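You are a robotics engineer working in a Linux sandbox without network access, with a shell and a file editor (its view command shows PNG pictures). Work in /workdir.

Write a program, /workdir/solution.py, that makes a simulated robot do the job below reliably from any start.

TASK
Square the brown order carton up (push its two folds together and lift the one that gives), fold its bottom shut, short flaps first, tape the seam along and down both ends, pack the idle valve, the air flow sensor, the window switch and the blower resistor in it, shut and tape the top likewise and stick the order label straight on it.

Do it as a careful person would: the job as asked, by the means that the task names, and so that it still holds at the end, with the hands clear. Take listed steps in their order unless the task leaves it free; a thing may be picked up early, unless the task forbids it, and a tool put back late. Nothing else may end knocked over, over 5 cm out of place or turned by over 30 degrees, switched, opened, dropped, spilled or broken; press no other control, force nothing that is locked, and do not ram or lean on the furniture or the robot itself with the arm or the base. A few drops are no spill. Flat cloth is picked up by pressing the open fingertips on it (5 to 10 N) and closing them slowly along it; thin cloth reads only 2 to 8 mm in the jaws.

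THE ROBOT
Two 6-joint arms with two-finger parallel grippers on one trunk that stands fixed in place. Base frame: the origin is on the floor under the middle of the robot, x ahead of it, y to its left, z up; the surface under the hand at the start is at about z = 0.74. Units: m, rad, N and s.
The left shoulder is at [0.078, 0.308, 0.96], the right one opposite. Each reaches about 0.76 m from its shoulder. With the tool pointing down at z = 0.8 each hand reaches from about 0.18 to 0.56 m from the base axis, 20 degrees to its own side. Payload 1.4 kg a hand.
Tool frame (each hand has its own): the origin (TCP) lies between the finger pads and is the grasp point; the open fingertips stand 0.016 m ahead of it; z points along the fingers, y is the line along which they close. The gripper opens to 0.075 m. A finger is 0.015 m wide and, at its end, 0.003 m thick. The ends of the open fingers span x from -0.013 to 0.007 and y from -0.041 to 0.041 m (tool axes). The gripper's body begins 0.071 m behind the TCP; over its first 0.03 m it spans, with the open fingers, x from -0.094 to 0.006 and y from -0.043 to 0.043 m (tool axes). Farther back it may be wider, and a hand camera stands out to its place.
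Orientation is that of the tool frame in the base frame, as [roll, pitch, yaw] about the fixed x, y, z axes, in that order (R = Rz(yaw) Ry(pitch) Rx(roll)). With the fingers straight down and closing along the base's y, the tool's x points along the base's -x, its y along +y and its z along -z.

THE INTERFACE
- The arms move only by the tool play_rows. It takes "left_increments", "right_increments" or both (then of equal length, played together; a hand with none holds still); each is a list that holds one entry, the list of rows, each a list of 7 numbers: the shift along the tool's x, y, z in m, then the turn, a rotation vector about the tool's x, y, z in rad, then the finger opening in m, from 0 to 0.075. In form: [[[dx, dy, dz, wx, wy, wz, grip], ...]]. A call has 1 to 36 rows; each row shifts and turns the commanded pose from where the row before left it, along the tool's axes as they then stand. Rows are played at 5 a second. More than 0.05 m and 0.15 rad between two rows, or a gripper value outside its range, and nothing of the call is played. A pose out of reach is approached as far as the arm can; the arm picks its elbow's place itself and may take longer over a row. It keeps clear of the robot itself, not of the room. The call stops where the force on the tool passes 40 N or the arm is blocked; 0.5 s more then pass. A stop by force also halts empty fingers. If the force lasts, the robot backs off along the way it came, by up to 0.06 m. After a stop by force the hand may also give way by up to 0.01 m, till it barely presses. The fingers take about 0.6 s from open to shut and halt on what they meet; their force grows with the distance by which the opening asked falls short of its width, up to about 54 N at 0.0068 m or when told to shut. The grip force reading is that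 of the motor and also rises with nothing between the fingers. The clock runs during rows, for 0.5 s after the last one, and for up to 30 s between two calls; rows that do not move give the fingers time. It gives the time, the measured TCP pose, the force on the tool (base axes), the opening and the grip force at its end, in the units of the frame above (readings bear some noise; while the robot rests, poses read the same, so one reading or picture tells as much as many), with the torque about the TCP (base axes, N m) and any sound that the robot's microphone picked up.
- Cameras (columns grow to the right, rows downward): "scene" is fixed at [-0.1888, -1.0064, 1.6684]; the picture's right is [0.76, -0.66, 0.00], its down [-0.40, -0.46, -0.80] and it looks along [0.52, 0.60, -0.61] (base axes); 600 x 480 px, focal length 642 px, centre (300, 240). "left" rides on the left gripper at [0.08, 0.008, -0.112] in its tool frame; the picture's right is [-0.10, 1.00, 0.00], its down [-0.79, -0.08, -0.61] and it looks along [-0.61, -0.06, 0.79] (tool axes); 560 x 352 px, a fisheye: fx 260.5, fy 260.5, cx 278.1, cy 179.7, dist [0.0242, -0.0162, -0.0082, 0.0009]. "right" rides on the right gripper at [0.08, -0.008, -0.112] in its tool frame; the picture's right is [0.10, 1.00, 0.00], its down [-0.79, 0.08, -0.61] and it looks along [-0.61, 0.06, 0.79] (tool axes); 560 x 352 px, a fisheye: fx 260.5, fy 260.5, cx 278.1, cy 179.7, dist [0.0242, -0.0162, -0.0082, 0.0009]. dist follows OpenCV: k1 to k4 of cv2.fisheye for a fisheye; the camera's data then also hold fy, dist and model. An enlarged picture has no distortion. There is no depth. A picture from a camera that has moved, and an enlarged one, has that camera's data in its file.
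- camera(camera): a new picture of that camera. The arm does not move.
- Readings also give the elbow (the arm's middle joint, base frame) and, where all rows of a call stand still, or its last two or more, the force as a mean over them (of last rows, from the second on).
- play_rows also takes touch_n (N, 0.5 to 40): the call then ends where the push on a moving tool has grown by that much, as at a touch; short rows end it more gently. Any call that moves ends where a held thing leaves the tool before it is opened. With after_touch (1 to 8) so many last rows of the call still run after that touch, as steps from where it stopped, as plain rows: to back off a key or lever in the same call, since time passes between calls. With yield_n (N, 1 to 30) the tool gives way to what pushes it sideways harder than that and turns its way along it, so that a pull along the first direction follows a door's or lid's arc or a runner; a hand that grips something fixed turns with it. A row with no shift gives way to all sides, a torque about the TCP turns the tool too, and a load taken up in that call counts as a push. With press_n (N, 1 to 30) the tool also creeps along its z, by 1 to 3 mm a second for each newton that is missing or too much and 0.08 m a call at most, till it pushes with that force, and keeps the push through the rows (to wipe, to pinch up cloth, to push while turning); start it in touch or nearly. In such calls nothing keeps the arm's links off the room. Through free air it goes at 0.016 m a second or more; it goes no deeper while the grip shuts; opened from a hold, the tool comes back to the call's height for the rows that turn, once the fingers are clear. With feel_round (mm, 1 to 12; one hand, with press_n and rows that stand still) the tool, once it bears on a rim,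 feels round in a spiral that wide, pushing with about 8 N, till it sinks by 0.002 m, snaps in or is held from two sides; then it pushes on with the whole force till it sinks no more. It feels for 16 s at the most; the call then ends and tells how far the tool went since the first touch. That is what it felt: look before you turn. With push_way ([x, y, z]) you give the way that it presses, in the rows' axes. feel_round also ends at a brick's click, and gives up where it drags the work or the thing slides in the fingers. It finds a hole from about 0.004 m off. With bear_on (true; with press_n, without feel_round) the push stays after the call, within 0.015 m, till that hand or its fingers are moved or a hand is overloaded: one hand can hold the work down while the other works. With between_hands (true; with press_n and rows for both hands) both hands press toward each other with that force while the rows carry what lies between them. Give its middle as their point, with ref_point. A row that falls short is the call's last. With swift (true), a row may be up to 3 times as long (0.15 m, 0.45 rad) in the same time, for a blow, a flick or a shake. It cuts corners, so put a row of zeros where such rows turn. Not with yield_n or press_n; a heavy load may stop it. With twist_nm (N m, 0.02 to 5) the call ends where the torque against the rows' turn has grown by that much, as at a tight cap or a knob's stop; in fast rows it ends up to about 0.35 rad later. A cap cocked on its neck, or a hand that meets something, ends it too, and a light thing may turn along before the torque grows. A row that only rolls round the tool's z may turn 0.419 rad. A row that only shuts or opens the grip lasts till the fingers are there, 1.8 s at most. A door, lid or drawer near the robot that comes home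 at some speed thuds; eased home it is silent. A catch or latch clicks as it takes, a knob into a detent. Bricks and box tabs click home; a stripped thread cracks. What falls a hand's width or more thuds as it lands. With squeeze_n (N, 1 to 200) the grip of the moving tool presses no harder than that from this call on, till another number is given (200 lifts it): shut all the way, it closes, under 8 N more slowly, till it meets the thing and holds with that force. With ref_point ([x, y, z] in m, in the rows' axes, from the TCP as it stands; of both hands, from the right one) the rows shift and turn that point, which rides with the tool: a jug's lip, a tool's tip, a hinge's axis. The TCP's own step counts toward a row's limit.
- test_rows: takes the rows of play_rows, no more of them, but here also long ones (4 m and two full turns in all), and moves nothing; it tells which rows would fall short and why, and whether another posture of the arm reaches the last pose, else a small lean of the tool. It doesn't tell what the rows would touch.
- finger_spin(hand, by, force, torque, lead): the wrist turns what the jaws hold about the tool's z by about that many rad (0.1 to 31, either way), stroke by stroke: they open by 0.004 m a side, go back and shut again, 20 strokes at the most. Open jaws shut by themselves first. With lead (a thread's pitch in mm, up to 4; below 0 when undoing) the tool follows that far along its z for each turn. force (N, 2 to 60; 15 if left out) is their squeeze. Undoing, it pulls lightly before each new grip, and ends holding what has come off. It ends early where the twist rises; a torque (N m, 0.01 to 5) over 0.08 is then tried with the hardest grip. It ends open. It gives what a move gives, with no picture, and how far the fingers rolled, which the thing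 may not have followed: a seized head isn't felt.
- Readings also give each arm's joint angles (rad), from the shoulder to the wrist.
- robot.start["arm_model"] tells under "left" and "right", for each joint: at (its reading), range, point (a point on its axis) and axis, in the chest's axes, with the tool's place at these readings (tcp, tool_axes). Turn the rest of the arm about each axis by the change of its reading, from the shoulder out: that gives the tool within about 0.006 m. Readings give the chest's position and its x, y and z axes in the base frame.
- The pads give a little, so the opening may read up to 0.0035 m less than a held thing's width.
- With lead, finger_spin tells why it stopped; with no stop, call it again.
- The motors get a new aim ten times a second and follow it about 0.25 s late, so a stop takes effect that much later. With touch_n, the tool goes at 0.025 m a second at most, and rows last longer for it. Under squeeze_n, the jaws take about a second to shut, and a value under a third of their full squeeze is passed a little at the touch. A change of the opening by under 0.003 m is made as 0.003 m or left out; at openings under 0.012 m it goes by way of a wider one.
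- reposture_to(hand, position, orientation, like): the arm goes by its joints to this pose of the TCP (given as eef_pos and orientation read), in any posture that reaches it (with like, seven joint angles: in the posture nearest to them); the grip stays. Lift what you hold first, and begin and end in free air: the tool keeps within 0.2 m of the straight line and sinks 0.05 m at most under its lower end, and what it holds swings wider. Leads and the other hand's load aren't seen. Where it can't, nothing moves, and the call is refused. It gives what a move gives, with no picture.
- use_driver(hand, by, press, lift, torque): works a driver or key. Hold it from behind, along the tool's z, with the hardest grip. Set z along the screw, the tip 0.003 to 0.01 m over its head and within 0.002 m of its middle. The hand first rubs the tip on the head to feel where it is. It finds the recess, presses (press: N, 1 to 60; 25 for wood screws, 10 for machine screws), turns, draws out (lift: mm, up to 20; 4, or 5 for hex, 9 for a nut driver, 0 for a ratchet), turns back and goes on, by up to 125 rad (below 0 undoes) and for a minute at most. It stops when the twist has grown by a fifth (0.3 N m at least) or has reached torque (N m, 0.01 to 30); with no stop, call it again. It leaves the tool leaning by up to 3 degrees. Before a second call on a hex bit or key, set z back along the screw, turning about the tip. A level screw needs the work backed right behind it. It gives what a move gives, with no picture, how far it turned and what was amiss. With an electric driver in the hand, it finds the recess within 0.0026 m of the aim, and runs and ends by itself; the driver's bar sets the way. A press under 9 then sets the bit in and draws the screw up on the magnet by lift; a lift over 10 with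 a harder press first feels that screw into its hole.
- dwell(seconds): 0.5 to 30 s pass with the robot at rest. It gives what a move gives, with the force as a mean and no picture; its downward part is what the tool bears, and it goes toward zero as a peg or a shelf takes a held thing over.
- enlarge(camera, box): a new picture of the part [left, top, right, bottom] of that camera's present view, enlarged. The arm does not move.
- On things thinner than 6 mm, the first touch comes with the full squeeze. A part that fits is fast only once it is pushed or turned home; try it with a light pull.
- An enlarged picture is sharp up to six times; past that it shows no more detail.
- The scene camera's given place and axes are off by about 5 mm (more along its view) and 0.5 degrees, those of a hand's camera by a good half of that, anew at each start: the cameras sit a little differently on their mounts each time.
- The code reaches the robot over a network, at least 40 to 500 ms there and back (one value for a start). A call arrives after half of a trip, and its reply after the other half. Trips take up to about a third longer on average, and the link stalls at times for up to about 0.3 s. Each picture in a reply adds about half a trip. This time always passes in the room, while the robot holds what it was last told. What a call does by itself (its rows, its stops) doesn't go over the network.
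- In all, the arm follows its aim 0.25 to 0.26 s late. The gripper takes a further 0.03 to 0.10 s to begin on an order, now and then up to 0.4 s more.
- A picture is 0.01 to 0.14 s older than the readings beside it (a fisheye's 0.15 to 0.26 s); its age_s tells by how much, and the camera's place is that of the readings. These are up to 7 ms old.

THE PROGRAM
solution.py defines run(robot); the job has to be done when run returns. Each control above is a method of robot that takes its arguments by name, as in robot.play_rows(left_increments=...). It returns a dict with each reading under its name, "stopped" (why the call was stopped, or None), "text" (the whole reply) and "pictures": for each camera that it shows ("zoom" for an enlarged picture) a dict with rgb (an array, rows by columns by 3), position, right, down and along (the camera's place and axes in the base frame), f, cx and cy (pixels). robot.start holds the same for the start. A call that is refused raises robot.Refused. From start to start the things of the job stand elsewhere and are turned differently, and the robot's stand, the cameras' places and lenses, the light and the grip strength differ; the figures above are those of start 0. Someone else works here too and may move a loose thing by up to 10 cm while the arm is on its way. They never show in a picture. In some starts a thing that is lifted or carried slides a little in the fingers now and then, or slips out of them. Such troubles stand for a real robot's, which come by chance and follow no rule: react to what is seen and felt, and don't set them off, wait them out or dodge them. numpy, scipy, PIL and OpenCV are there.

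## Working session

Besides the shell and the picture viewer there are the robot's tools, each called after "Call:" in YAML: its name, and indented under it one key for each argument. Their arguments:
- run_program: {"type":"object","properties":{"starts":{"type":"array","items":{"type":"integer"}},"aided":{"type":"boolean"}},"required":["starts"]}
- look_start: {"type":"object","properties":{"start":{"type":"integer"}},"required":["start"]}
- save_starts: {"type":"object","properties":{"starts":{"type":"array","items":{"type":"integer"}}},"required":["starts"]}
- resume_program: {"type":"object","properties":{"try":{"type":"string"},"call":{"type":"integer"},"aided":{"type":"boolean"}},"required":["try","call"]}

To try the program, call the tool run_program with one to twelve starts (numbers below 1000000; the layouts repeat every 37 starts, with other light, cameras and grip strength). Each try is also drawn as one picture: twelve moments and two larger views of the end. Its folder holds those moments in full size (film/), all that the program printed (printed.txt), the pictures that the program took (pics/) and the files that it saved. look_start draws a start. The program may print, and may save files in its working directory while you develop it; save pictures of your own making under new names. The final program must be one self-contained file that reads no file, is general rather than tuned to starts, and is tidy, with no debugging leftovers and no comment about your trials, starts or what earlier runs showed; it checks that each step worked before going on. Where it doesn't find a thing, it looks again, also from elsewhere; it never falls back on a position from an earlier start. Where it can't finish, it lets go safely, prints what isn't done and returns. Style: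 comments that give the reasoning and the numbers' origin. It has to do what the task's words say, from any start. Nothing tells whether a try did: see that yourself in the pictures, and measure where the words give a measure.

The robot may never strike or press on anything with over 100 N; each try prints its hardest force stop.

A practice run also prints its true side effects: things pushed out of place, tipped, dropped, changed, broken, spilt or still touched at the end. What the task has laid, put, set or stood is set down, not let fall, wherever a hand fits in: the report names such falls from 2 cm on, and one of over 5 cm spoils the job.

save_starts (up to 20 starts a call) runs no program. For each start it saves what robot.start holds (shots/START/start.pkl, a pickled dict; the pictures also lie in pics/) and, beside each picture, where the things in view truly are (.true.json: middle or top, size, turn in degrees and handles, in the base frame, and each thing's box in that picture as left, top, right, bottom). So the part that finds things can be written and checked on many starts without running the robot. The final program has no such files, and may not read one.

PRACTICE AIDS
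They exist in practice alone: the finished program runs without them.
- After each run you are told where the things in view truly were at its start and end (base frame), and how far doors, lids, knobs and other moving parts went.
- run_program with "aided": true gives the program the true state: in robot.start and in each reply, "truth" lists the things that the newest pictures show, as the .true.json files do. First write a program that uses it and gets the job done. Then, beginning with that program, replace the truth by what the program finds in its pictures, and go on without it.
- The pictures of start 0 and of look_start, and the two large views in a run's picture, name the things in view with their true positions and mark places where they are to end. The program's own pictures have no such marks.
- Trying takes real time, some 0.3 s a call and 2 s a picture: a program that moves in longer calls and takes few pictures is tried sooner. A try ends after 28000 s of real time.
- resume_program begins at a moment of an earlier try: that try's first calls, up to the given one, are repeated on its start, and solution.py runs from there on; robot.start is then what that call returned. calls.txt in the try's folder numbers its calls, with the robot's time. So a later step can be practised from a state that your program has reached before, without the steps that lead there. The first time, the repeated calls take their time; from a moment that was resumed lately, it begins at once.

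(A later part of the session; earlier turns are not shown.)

View /workdir/tmp/a.png

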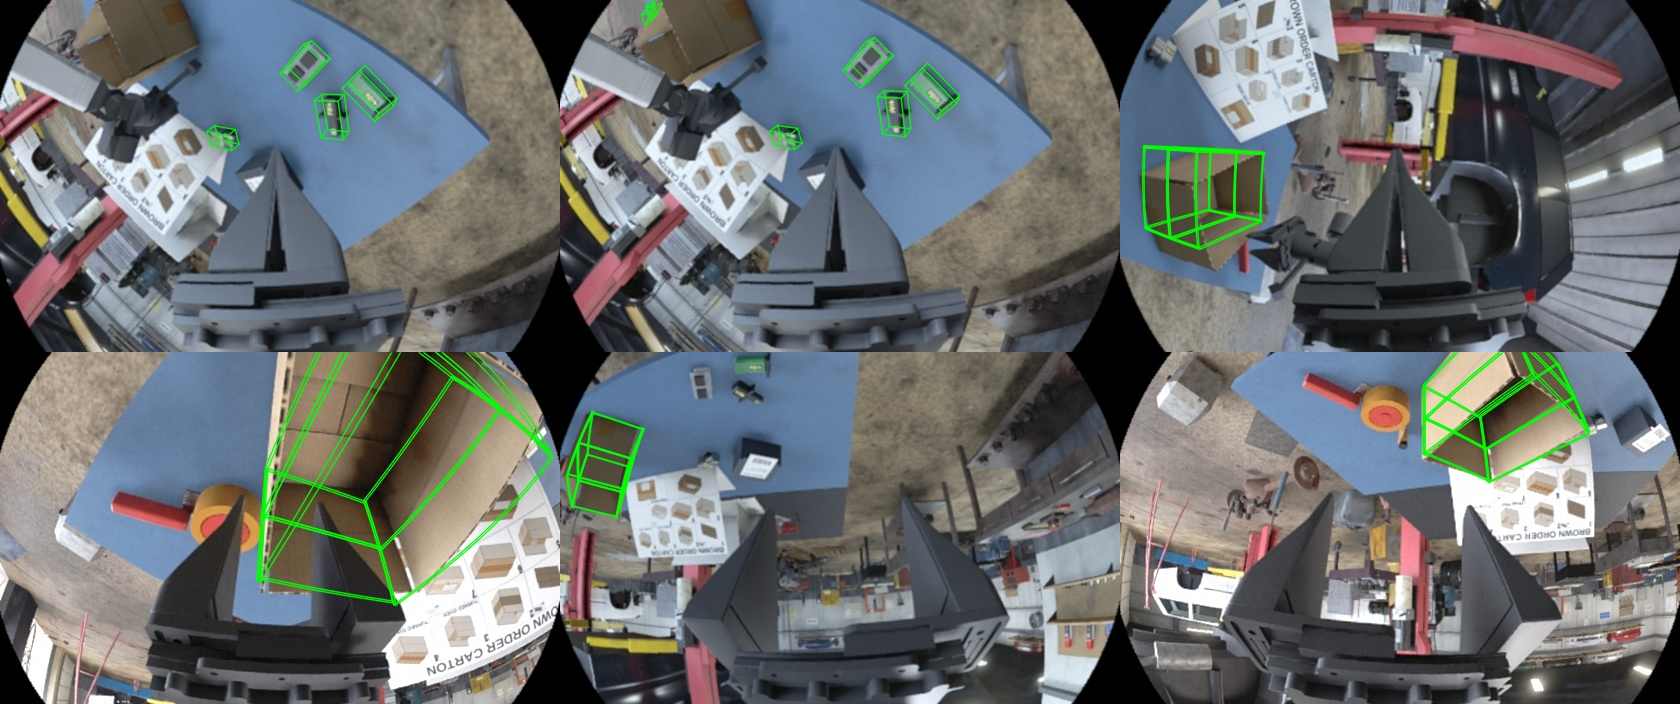

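```bash
cd /workdir; ls dev; wc -c dev/m_*.py; cat dev/go.sh; cat dev/m_find.py
```

```text
base.py
dbg.py
dry.py
go.sh
guard.py
kin.py
last.sh
lay.py
lf.py
lg.sh
m_arm.py
m_body.py
m_carry.py
m_carton.py
m_erect.py
m_eyes.py
m_find.py
m_fold.py
m_job.py
m_kin.py
m_label.py
m_pack.py
m_plan.py
m_shove.py
m_tape.py
m_things.py
m_view.py
mk.sh
mods
mont.py
off.py
old_twist.py
p.sh
seen.sh
sl.sh
stubs.py
sub.py
sum.sh
tp.py
worlds.pkl
x_fold.py
x_gun.py
x_run.py
  9058 dev/m_arm.py
  3970 dev/m_body.py
 10569 dev/m_carry.py
  3083 dev/m_carton.py
  9597 dev/m_erect.py
  6916 dev/m_eyes.py
 13154 dev/m_find.py
  8488 dev/m_fold.py
  1451 dev/m_job.py
  5930 dev/m_kin.py
  8704 dev/m_label.py
 10596 dev/m_pack.py
 11285 dev/m_plan.py
  8651 dev/m_shove.py
 18261 dev/m_tape.py
  2575 dev/m_things.py
  7905 dev/m_view.py
140193 total
#!/bin/bash
# go.sh 'settings' : build the dev program
cd /workdir; echo "$1" | dev/mk.sh $(cat dev/mods) x_run

# ------------------------------------------------------------------ finding the things

CELL = 0.004
GROUND = np.stack(np.meshgrid(np.arange(0.1, 1.1, CELL), np.arange(-1, 0.7, CELL), 0, indexing="ij"), -1)[:, :, 0]


def fused(views, stuff, height):
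    """What the views say, from -1 to 1, about each cell of a level sheet. Near and steep views count most."""
    points, total, weight = GROUND + height * Z, 0, 1e-3
    for view in views:
        way = points - view.frame[:3, 3]
        evidence = view.sample(view.evidence(stuff), points) * (way[..., 2] / length(way) ** 2) ** 2
        total, weight = total + evidence, weight + np.abs(evidence)
    return total / weight


def blobs(mask, thinnest):
    """The cells of each connected patch, the largest first."""
    size = int(thinnest / CELL) | 1
    mask = cv2.morphologyEx(np.uint8(mask), cv2.MORPH_OPEN, cv2.getStructuringElement(cv2.MORPH_ELLIPSE, (size, size)))
    count, labels = cv2.connectedComponents(mask, connectivity=4)
    return sorted((GROUND[labels == k][:, :2] for k in range(1, count)), key=len, reverse=True)


def rectangle(cells):
    """Middle, heading of the longer side, and both sides of the tightest rectangle."""
    middle, sides, angle = cv2.minAreaRect(np.float32(cells))
    return np.array([*middle, angle + 90 * (sides[0] < sides[1])]), np.sort(sides)[::-1]


def likest(found, sides, name):
    """The patch that is most like a rectangle with these sides."""
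    misfits = [length(rectangle(cells)[1] / sides - 1) for cells in found]
    if min(misfits, default=1) > 0.45:
        raise Failed("the %s is not in sight" % name)
    return found[np.argmin(misfits)]


def within(outline, points):
    """How far points lie inside a convex outline that runs anticlockwise."""
    inward = unit(np.roll(outline, -1, 0) - outline) @ [[0, 1], [-1, 0]]
    return (points[..., :2] @ inward.T - dot(outline, inward)).min(-1)


class Finding(Seeing):

    outline = carton = None                   # the table's outline, and the carton once it is open
    taped, packed = False, 0                  # the bottom, and how many parts

    def look(self, side):
        view = super().look(side)
        if self.outline is not None:
            view.mark_table(self.outline, self.table)
        return view

    def find_all(self):
        views = self.survey()
        self.find_table(views)
        self.find_flat(views, level=0.008)
        self.find_sheet(views)
        self.find_gun(views)
        self.find_label(views)
        self.gun_home = self.gun
        if not self.find_parts(views, 4) and not self.look_for_parts(4, self.parts + [self.label]):
            raise Failed("not all four parts are in sight")

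    def expect(self, carton):
        self.carton, self.solids["carton"] = carton, carton.boxes()

    def view_carton(self, again):
        """Pictures from each hand that has the carton in sight; a free hand goes to look if none has it whole."""
        points = np.vstack(corners_of(self.solids["carton"]))
        shares = {side: self.share_seen(side, arm.aim[None], points)[0] for side, arm in self.arm.items() if not arm.push.any()}
        views = []
        if again or max(shares.values()) < 0.8:
            side = RIGHT if again % 2 and not len(self.arm[RIGHT].load) or LEFT not in shares else LEFT
            views.append(self.look_at(side, points, 0.38, again))
            del shares[side]
        return views + [self.look(side) for side in shares if shares[side] > 0.4]

    def fit_carton(self, patches, carton, shear):
        for spread in ((0.012, 0.012, 4, shear), (0.05, 0.05, 15, shear), (0.006, 0.006, 3, shear)):
            change, match = fit(patches, lambda *move: corners_of(carton.moved(*move).boxes()), np.zeros(4), spread)
            carton = carton.moved(*change)
            if match > 0.95 and length(change[:2]) < 0.025:
                break
        return sum(patch.under(corners_of(carton.boxes())).sum() for patch in patches), match, carton

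    def gapes(self, views, carton):
        """For a carton just turned over: 1 if its opening is as unevenly lit as an inside (by 0.3 and more), -1 if as evenly as a wall."""
        opening = at(carton.frame, grid(np.linspace(-0.1, 0.1, 20), np.linspace(-0.065, 0.065, 14), [-carton.height]))
        lights = [view.sample(np.where(view.hidden, np.nan, view.light), opening[None], np.nan) for view in views]
        spreads = [np.ptp(np.nanpercentile(light, (15, 85))) for light in lights if np.isfinite(light).sum() > 60]
        return np.clip((max(spreads, default=0.2) - 0.2) / 0.1, -1, 1) * (carton.frame[2, 2] < -0.5)

    def find_carton(self, rivals=(), shear=2.5, **folded):
        """Put right where the carton stands and, till its flaps hold it, how far it is out of square. Rivals are other ways it may be.
        Gives how well its tape is seen, from -1 to 1."""
        self.carton.folded.update(folded)
        if self.taped or self.carton.folded[LEFT] >= 45:
            shear = self.carton.shear = 0
        self.solids["carton"] = [box for carton in (self.carton, *rivals) for box in carton.boxes()]
        for again in range(3):
            views = self.view_carton(again)
            for view in views:
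                view.hide_boxes(self.boxes("carton", "sheet", "trunk"), nearer=length(self.carton.middle - view.frame[:3, 3]) + 0.08)
            patches = patches_of(views, "card", self.carton.middle, 0.25)
            fits = [self.fit_carton(patches, carton, shear) for carton in (self.carton, *rivals)]
            # Its outline is much the same whichever side it lies on, but its tape and its opening tell.
            strips = [Patch(view, "tape", self.carton.middle, 0.25) for view in views if min(self.carton.folded.values()) == 90]
            tapes = [np.concatenate([[0], *(strip.under(carton.tape(strip.frame[:3, 3])) for strip in strips)]) for _, _, carton in fits]
            scores = np.array([area * (1 + 0.06 * self.gapes(views, carton)) + tape.sum() for (area, _, carton), tape in zip(fits, tapes)])
            best = scores.argmax() if scores.max() > scores[0] + 0.012 * abs(fits[0][0]) else 0
            _, match, carton = fits[best]
            seen(self, views, carton, match); (rivals or strips) and print('  rivals', [(round(f[0]), round(t.sum()), round(agreement(t), 2)) for f, t in zip(fits, tapes)])
            if match > 0.88 - 0.04 * again:
                self.expect(carton)
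                return agreement(tapes[best])
        raise Failed("the carton does not stand as it should")

    def find_table(self, views):
        blue = [cells for cells in blobs(fused(views, "thing", self.table) < -0.6, 0.03) if len(cells) * CELL ** 2 > 0.02]
        if not blue:
            raise Failed("the table is not in sight")
        self.outline = cv2.approxPolyDP(cv2.convexHull(np.float32(np.vstack(blue))), 0.008, True)[:, 0]
        self.on_table = within(self.outline, GROUND) > 0.004
        for view in views:
            view.mark_table(self.outline, self.table)

    def find_flat(self, views, level=0.0):
        """The flat carton, and from it the table's height where the views allow that."""
        cells = likest(blobs((fused(views, "card", self.table + 0.01) > 0.3) & self.on_table, 0.1), (0.41, 0.27), "flat carton")
        guess = np.r_[rectangle(cells)[0], self.table]
        # The dark slots between the flaps lie 0.035 from the middle, away from the fold that gives.
        slots = grid(np.arange(-0.045, -0.025, 0.001), (-0.11, -0.09, -0.07, 0.07, 0.09, 0.11), [0.012]).reshape(-1, 6, 3)
        contrast = np.array([[np.ptp(view.sample(np.where(view.hidden, np.nan, view.light), at(standing(*guess), slots * (way, 1, 1)), np.nan), 0)
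                              for view in views] for way in (1, -1)])
        guess[2] += 180 * (np.nanmedian(contrast[1]) > np.nanmedian(contrast[0]))
        found, _ = fit(patches_of(views, "card", guess[[0, 1, 3]], 0.27, 8),
                       lambda *place: corners_of(flat_boxes(standing(*place) @ pose(-SHORT / 2 * X))), guess, (0.006, 0.006, 1.5, level))
        self.table, self.flat = found[3], standing(*found) @ pose(-SHORT / 2 * X)
        self.solids["carton"] = flat_boxes(self.flat)

    def find_sheet(self, views):
        white = blobs((fused(views, "paper", self.table + 0.01) > 0.5) & self.on_table, 0.02)
        if not white:
            raise Failed("the instruction sheet is not in sight")
        # Its foot is the longest edge that faces the robot.
        hull = cv2.approxPolyDP(cv2.convexHull(np.float32(white[0])), 0.015, True)[:, 0]
        edges = np.roll(hull, -1, 0) - hull
        k = edges[:, 1].argmin()
        foot = standing(*(hull[k] + edges[k] / 2), heading(edges[k]) + 90, self.table)
        found, _ = fit(patches_of(views, "paper", at(foot, (0.07, 0, 0.13)), 0.3),
                       lambda *place: corners_of(sheet_boxes(foot @ standing(*place, 0))[:1]), np.zeros(3), (0.01, 0.02, 2))
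        self.solids["sheet"] = sheet_boxes(foot @ standing(*found, 0))

    def find_gun(self, views):
        """The roll's hub is the broadest red thing on the table, and what is red beside that is the handle."""
        height = self.table + GUN_HALF
        for view in views:
            view.hide_boxes(self.solids["sheet"][:1] + self.solids["carton"])
        roll = GROUND[self.on_table][cv2.blur(fused(views, "red", height + GUN_HALF), (15, 15))[self.on_table].argmax(), :2]
        red = roll - GROUND[fused(views, "red", height) > 0.3][:, :2]
        yaw = heading(red[np.abs(length(red) - 0.14) < 0.055].sum(0)) - 11
        guess = np.r_[roll - (rot(Z, yaw) @ ROLL)[:2], yaw]
        found, match = fit(patches_of(views, "gun", (*guess[:2], height), 0.19),
                           lambda *place: [at(standing(*place, height), solid) for solid in GUN_SHAPE], guess, (0.012, 0.012, 6))
        seen_gun(self, views, match, standing(*found, height))
        if match < 0.6:
            raise Failed("the tape gun is not in sight")
        self.expect_gun(standing(*found, height))

    def expect_gun(self, gun):
        self.gun, self.solids["gun"] = gun, gun_boxes(gun)

    def find_label(self, views):
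        height = self.table + FEEDER_HEIGHT
        guess = rectangle(likest(blobs((fused(views, "paper", height) > 0) & self.on_table, 0.04), LABEL[:2], "label"))[0]
        found, _ = fit(patches_of(views, "paper", (*guess[:2], height), 0.1),
                       lambda *place: [Box(standing(*place, height), -LABEL / 2, LABEL / 2).corners()], guess, (0.004, 0.004, 3))
        # The feeder hands the label out towards the worker.
        self.label = standing(*found[:2], wrap(found[2], 180), height)
        self.solids["feeder"] = feeder_boxes(self.label)

    def expect_parts(self, parts):
        self.parts, self.solids["parts"] = list(parts), [*map(part_box, parts)]

    def find_parts(self, views, count):
        """Whatever else lies on the table and has a part's size. Tells whether there are that many."""
        height, found = self.table + PART[2] / 2, []
        known = self.boxes("trunk", "parts")
        for view in views:
            view.hide_boxes(known + [Box(self.label, -LABEL / 2, LABEL / 2)])
        clear = np.min([box.distance(GROUND + height * Z) for box in known], 0) > 0.008
        for cells in blobs((fused(views, "part", height) > 0.4) & self.on_table & clear, 0.012):
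            sides = rectangle(cells)[1]
            if 0.0006 < len(cells) * CELL ** 2 < 0.009 and (sides > (0.04, 0.016)).all() and min(length(cells[0] - FOOT[side][:2]) for side in SIDES) < 0.85:
                # Two parts that nearly touch make one patch.
                shares = cv2.kmeans(np.float32(cells), 1 + int(sides[0] > 0.105), None, (cv2.TERM_CRITERIA_MAX_ITER, 20, 0), 3,
                                    cv2.KMEANS_PP_CENTERS)[1][:, 0]
                for own in (cells[shares == k] for k in set(shares)):
                    found.append(self.fit_part(views, standing(*own.mean(0), heading(np.linalg.eigh(np.cov(own.T))[1][:, 1]), self.table)))
        seen_parts(self, views, found)
        self.expect_parts([part for part, match in sorted(found, key=lambda fitted: -fitted[1])[:count] if match > 0.2])
        return len(self.parts) == count

    def look_for_parts(self, count, near):
        """Round the places where parts were last known to be."""
        points = at_each(np.array(near), 0.07 * Box.SIGNS[::2] * (1, 1, 0)).reshape(-1, 3) * (1, 1, 0) + self.table * Z
        views = []
        for again in range(6):
            views.append(self.look_at(SIDES[again % 3 == 2], points, 0.4, again, self.boxes("trunk", "parts", "sheet", "gun")))
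            if self.find_parts(views, count):
                return True
        return False

    def fit_part(self, views, guess, turned=12):
        found, match = fit(patches_of(views, "part", at(guess, PART[2] / 2 * Z), 0.075),
                           lambda x, y, yaw, *size: [part_box(guess @ standing(x, y, yaw, 0), size).corners()],
                           np.r_[0, 0, 0, PART - 0.01 * Y], (0.004, 0.004, turned, 0.002, 0.005, 0.002))
        return guess @ standing(*found[:3], 0), match
```

```bash
cd /workdir; cat dev/m_view.py dev/m_eyes.py
```

```text
# ------------------------------------------------------------------ pictures
# Things are told apart by their warmth, the logarithm of red over blue, which shade hardly
# changes. Counted from the blue table's, it is 0.35 for grey, 0.73 for card and over 1.1 for the gun.

class View:
    """One picture. Its frame has x to the right, y down and z along the view."""

    ANGLES = np.linspace(0, 1.3, 400)

    def __init__(self, name, picture):
        self.name, self.rgb = name, np.ascontiguousarray(picture["rgb"])
        self.frame = pose(picture["position"], frame_zx(picture["along"], picture["right"]))
        self.focal = np.array([picture["f"], picture["fy"]])
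        self.centre = np.array([picture["cx"], picture["cy"]])
        self.radii = self.ANGLES * np.polyval([*picture["dist"][::-1], 1], self.ANGLES ** 2)
        self.all_rays = np.float32(self.rays(np.indices(self.rgb.shape[:2])[::-1].transpose(1, 2, 0)))
        self.hidden = self.all_rays[..., 2] < 0.5         # the fisheye's picture ends 60 degrees off its axis
        self.read_colours()

    def read_colours(self):
        logs = np.log(cv2.GaussianBlur(np.float32(self.rgb), (0, 0), 0.6) + 10)
        warmth, light = logs[..., 0] - logs[..., 2], logs.mean(-1)
        blue = (warmth < -0.27) & ~self.hidden
        # The cameras balance their colours as they go; where no table is in sight its usual values serve.
        table = (np.median(warmth[blue]), np.median(light[blue])) if blue.sum() > 3000 else (-0.4, 4.85)
        self.warmth, self.light = warmth - table[0], light - table[1]
        self.off_table = np.zeros_like(blue)
        self.green = logs[..., 1] - (logs[..., 0] + logs[..., 2]) / 2

    def evidence(self, stuff):
        """For each pixel, from 1 if it surely shows that stuff to -1 if surely not."""
        if stuff == "card":
            sure = np.minimum((self.warmth - 0.53) / 0.1, np.maximum(1.2 - self.warmth, 0) / 0.1)
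        elif stuff == "gun":
            sure = np.minimum((self.warmth - 0.53) / 0.1, np.where(self.off_table, (self.warmth - 0.93) / 0.15, 1).clip(0))
        elif stuff == "tape":
            sure = (self.warmth - 0.88) / 0.1
        elif stuff == "red":
            sure = np.minimum((self.warmth - 0.8) / 0.1, (-self.green - 0.12) / 0.08)
        elif stuff == "paper":
            sure = np.minimum((self.light - 0.2) / 0.1, (0.2 - np.abs(self.warmth - 0.36)) / 0.06)
            sure = cv2.morphologyEx(sure, cv2.MORPH_CLOSE, np.ones((7, 7)))       # over the print
        else:                                             # anything but the table
            black = np.minimum((-self.light - 0.75) / 0.2, (self.warmth - 0.09) / 0.06)
            sure = np.maximum.reduce([(self.warmth - 0.17) / 0.08, (self.green - 0.12) / 0.05, black])
        if stuff == "part":                               # none of the four is brown, but for the yellow numbers on them
            sure = np.minimum(sure, cv2.morphologyEx((0.58 - self.warmth) / 0.08, cv2.MORPH_CLOSE, np.ones((21, 21))))
        if stuff in ("card", "gun"):
            # Blur takes about a pixel off these outlines.
            sure = cv2.dilate(sure, cv2.getStructuringElement(cv2.MORPH_CROSS, (3, 3)))
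        return np.float32(np.clip(sure, -1, np.where(self.off_table & (stuff != "red"), 0.25, 1))) * ~self.hidden

    def mark_table(self, outline, height):
        """The floor is as brown as the card, so what is not seen against the table proves little."""
        corners = (np.c_[outline, np.full(len(outline), height)] - self.frame[:3, 3]) @ self.frame[:3, :3]
        self.off_table = (self.all_rays @ np.float32(cross(corners, np.roll(corners, -1, 0)).T) > 0).any(-1)

    def project(self, points):
        local = (np.asarray(points) - self.frame[:3, 3]) @ self.frame[:3, :3]
        radius = np.interp(np.arctan2(length(local[..., :2]), local[..., 2]), self.ANGLES, self.radii)
        return unit(local[..., :2]) * radius[..., None] * self.focal + self.centre

    def rays(self, pixels):
        """In the camera's own axes."""
        flat = (np.asarray(pixels) - self.centre) / self.focal
        angle = np.interp(length(flat), self.radii, self.ANGLES)[..., None]
        return np.concatenate([unit(flat) * np.sin(angle), np.cos(angle)], -1)

    def sample(self, image, points, beyond=0):
        """An image of this picture's size, read where a sheet of points appears."""
        return cv2.remap(np.float32(image), np.float32(self.project(points)), None, cv2.INTER_LINEAR, borderValue=beyond)

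    def hide(self, centres, radii):
        """Mark what these balls cover; those that hold the camera itself cover nothing."""
        local = (centres - self.frame[:3, 3]) @ self.frame[:3, :3]
        ahead = length(local) > radii + 0.05
        cones = np.arcsin((radii[ahead] + 0.004) / length(local[ahead]))
        self.hidden |= (self.all_rays @ np.float32(unit(local[ahead]).T) > np.float32(np.cos(cones))).any(-1)

    def hide_boxes(self, boxes, margin=0.006, nearer=np.inf):
        for box in boxes:
            self.hidden |= box.entry(self.frame[:3, 3], self.all_rays @ self.frame[:3, :3].T, margin) < nearer


class Patch:
    """A view's evidence round a point, as a camera without distortion would show it."""

    def __init__(self, view, stuff, point, radius):
        way = point - view.frame[:3, 3]
        self.frame = pose(view.frame[:3, 3], frame_zx(way, view.frame[:3, 0]))
        self.half = int(np.clip(radius / 0.0012, 70, 180))
        self.focal = self.half / np.tan(np.arcsin(min(radius / length(way), 0.82)))
        rows, columns = (np.indices((2 * self.half, 2 * self.half)) - self.half) / self.focal
        rays = np.dstack([columns, rows, np.ones_like(rows)])
        # Each pixel counts as much as it covers of the real picture, but no more than from 0.4 m away.
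        self.evidence = view.sample(view.evidence(stuff), at(self.frame, rays))
        self.evidence *= (view.focal[0] / self.focal * min(length(way) / 0.4, 1)) ** 2 / length(rays) ** 3

    def under(self, solids):
        """The evidence within the outline of some convex solids, each given by its corners."""
        mask = np.zeros(self.evidence.shape, np.uint8)
        for corners in solids:
            local = (corners - self.frame[:3, 3]) @ self.frame[:3, :3]
            pixels = local[:, :2] / np.maximum(local[:, 2:], 0.01) * self.focal + self.half
            cv2.fillConvexPoly(mask, cv2.convexHull(np.int32(16 * pixels)), 1, shift=4)
        return self.evidence[mask.view(bool)]


def agreement(evidence):
    return evidence.sum() / (np.abs(evidence).sum() + 30)


def fit(patches, model, guess, spread, rounds=20):
    """The numbers for which a model's outline holds the most evidence, found by ever narrower trials.
    Also gives the mean evidence within that outline: near 1 if the thing is really there."""
    random, count = np.random.default_rng(0), 12 + 4 * len(guess)
    middle, shape = np.zeros(len(guess)), np.eye(len(guess))

    def evidence(steps):
        solids = model(*(guess + steps * spread))
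        return np.concatenate([patch.under(solids) for patch in patches])

    for _ in range(rounds):
        trials = random.multivariate_normal(middle, shape, count)
        best = trials[np.argsort([10 * steps @ steps - evidence(steps).sum() for steps in trials])[:count // 4]]
        shape = 0.55 * shape + 0.45 * (best - middle).T @ (best - middle) / len(best)
        middle = best.mean(0)
    return guess + middle * spread, agreement(evidence(middle))


def patches_of(views, stuff, point, radius, most=5):
    """Of the views that show the most of that stuff there."""
    patches = [Patch(view, stuff, np.asarray(point), radius) for view in views]
    return sorted(patches, key=lambda patch: -patch.under([point + radius * Box.SIGNS / 3]).clip(0).sum())[:most]


def corners_of(boxes):
    return [box.corners() for box in boxes]

# ------------------------------------------------------------------ looking round
# The readings are off by a degree or two in every joint, anew at each start. Both hands
# first take pictures from these postures (degrees; left, right). They stay 0.12 m over the table
# and short of the sheet's stand, see all of the table twice, and tell the joints' errors apart.

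TOUR = np.radians([[[-35, 5, 80, 60, -40, -105], [-55, -5, 95, 75, 30, -10]],
                   [[-65, 30, 60, 65, 20, -35], [-55, -5, 140, 10, 45, 10]],
                   [[-30, -5, 90, 70, 0, -5], [-20, -40, 120, 60, 20, 40]],
                   [[-75, 0, 145, 35, 75, 60], [-30, -45, 130, 30, -5, -20]],
                   [[-25, -10, 75, 70, -10, -80], [25, -5, 110, 75, -30, -25]],
                   [[10, -25, 105, 50, -40, -5], [55, 0, 70, 75, -10, -10]],
                   [[30, -15, 140, 30, -35, -50], [50, 20, 55, 75, -25, 60]]])


def matched_rays(views):
    """For each two views, the rays to the features that both show."""
    sift, found, pairs = cv2.SIFT_create(1500, contrastThreshold=0.02), [], {}
    for view in views:
        points, looks = sift.detectAndCompute(cv2.cvtColor(view.rgb, cv2.COLOR_RGB2GRAY), np.uint8(~view.hidden))
        if len(points) < 2:
            raise Failed("a hand's camera shows nothing")
        found.append((view.rays([point.pt for point in points]), np.sqrt(looks / looks.sum(1, keepdims=True))))
    for i, j in zip(*np.triu_indices(len(views), 1)):
        alike = found[i][1] @ found[j][1].T
        best, (second, first) = alike.argmax(1), np.partition(alike, -2, 1)[:, -2:].T
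        sure = (1 - first < 0.6 * (1 - second)) & (alike.argmax(0)[best] == np.arange(len(best)))
        if sure.sum() >= 15:
            pairs[i, j] = found[i][0][sure], found[j][0][best[sure]]
    return pairs


def calibrate(views):
    """The joint offsets and camera mounts with which matched rays meet; the views' frames are put right too.
    Gives six offsets and the mount's shift and turn for each arm."""
    pairs, count = matched_rays(views), len(views)
    # The spread of each unknown, as the robot's description has it; each single posture may be off by 0.06 degrees.
    spread = np.r_[np.tile([0.02, 0.008, 0.008, 0.06, 0.04, 0.06] + [0.002, 0.002, 0.006] + [0.005] * 3, 2), [0.001] * 6 * count]
    mounts = [inv(forward(view.name, view.joints)) @ view.frame for view in views]
    errors = np.zeros(len(spread))
    for tolerance in (0.05, 0.02, 0.008, 0.004, 0.002, 0.002, 0.002):
        effects = np.zeros((count, 6, len(errors)))       # of each unknown on each camera's place and turn
        for k, view in enumerate(views):
            arm, own = 12 * SIDES.index(view.name) + np.arange(12), 24 + 6 * k + np.arange(6)
            tool, points, axes = skeleton(view.name, view.joints + errors[arm[:6]] + errors[own])
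            view.frame = tool @ mounts[k] @ pose(errors[arm[6:9]], turn_by(errors[arm[9:]]))
            effects[k][:, arm[:6]] = effects[k][:, own] = np.c_[cross(axes, view.frame[:3, 3] - points), axes].T
            effects[k][:3, arm[6:9]] = effects[k][3:, arm[9:]] = view.frame[:3, :3]
        curvature, slope = np.diag(spread ** -2), errors / spread ** 2
        for (i, j), (a, b) in pairs.items():
            a, b = a @ views[i].frame[:3, :3].T, b @ views[j].frame[:3, :3].T
            base = views[i].frame[:3, 3] - views[j].frame[:3, 3]
            scale = np.hypot(length(cross(a, base)), length(cross(b, base)))
            miss = cross(a, b) @ base / scale
            shift = cross(a, b) - np.outer(cross(a, b) @ unit(base), unit(base))
            rows = np.c_[shift, cross(a, cross(b, base)), -shift, cross(b, cross(base, a))] / scale[:, None]
            weighed = rows.T / (1 + (miss / tolerance) ** 2) ** 2 / 0.002 ** 2
            effect = np.vstack(effects[[i, j]])
            curvature += effect.T @ (weighed @ rows) @ effect
            slope += effect.T @ (weighed @ miss)
        errors -= np.linalg.solve(curvature, slope)
    return errors[:24].reshape(2, 12)


class Seeing(Planner):

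    def look(self, side):
        arm = self.arm[side]
        if self.moving:                       # the arm follows late, and a picture is up to 0.26 s old
            self.wait(0.5)
        view = View(side, self.call("camera", camera=side)["pictures"][side])
        view.joints, view.frame = arm.joints, arm.tool @ inv(arm.reading) @ view.frame @ arm.mount
        for body in self.arm.values():
            centres, radii = body_balls(body.side, body.joints, body.gap, body.load)
            view.hide(centres, radii)
        return view

    def survey(self):
        """Pictures of the whole table, which also calibrate the arms."""
        views = []
        for arm in self.arm.values():
            arm.grip = 0
        for postures in TOUR:
            rows = 3 + int(max(np.abs((q - self.arm[side].q) * SWEEP).max() for side, q in zip(SIDES, postures)) / 0.03)
            self.play({side: [*np.linspace(self.arm[side].q, q, rows), q, q] for side, q in zip(SIDES, postures)})
            views += [self.look(side) for side in SIDES]
        for arm, errors in zip(self.arm.values(), calibrate(views)):
            arm.offset, arm.mount = errors[:6], pose(errors[6:9], turn_by(errors[9:]))
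            arm.q = arm.q + arm.offset
        self.eye = {view.name: (inv(self.arm[view.name].tool) @ view.frame, view, ~view.hidden) for view in views[-2:]}
        return views

    def share_seen(self, side, tools, points, past=()):
        """How many of these points the hand's camera shows, past the fingers and some boxes, for each tool pose."""
        mount, view, clear = self.eye[side]
        cameras = tools @ mount
        ways = points - cameras[:, None, :3, 3]
        shown = view.sample(clear, at(view.frame, ways @ cameras[:, :3, :3]))
        for box in past:
            shown *= box.entry(cameras[:, None, :3, 3], ways) > 1
        return shown.mean(1)

    def look_at(self, side, points, distance, again=0, past=()):
        """Move the hand no more than it takes to see the points from above, and look. Each time again it goes elsewhere."""
        arm, middle = self.arm[side], points.mean(0)
        random = np.random.default_rng(again)
        q = np.clip(arm.q + random.normal(0, 0.7, (6000, 6)) * random.uniform(size=(6000, 1)), LOW + 0.1, HIGH - 0.1)
        tools = forward(side, q)
        way = middle - (tools @ self.eye[side][0])[:, :3, 3]
        travel = np.abs((q - arm.q) * SWEEP).max(1)
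        costs = (2 * np.abs(travel - 0.2 * (again > 0)) - 3 * self.share_seen(side, tools, points, past) + 1.5 * unit(way)[:, 2]
                 + 2 * np.log(length(way) / distance) ** 2 + 10 * (q[:, 2] < 0.6))
        good = np.argsort(costs)[:500]
        cramped = self.gaps(side, q[good], self.boxes())[1].min(1) < 0.035
        self.go(side, tools[good[cramped.argmin()]], 0)
        return self.look(side)
```

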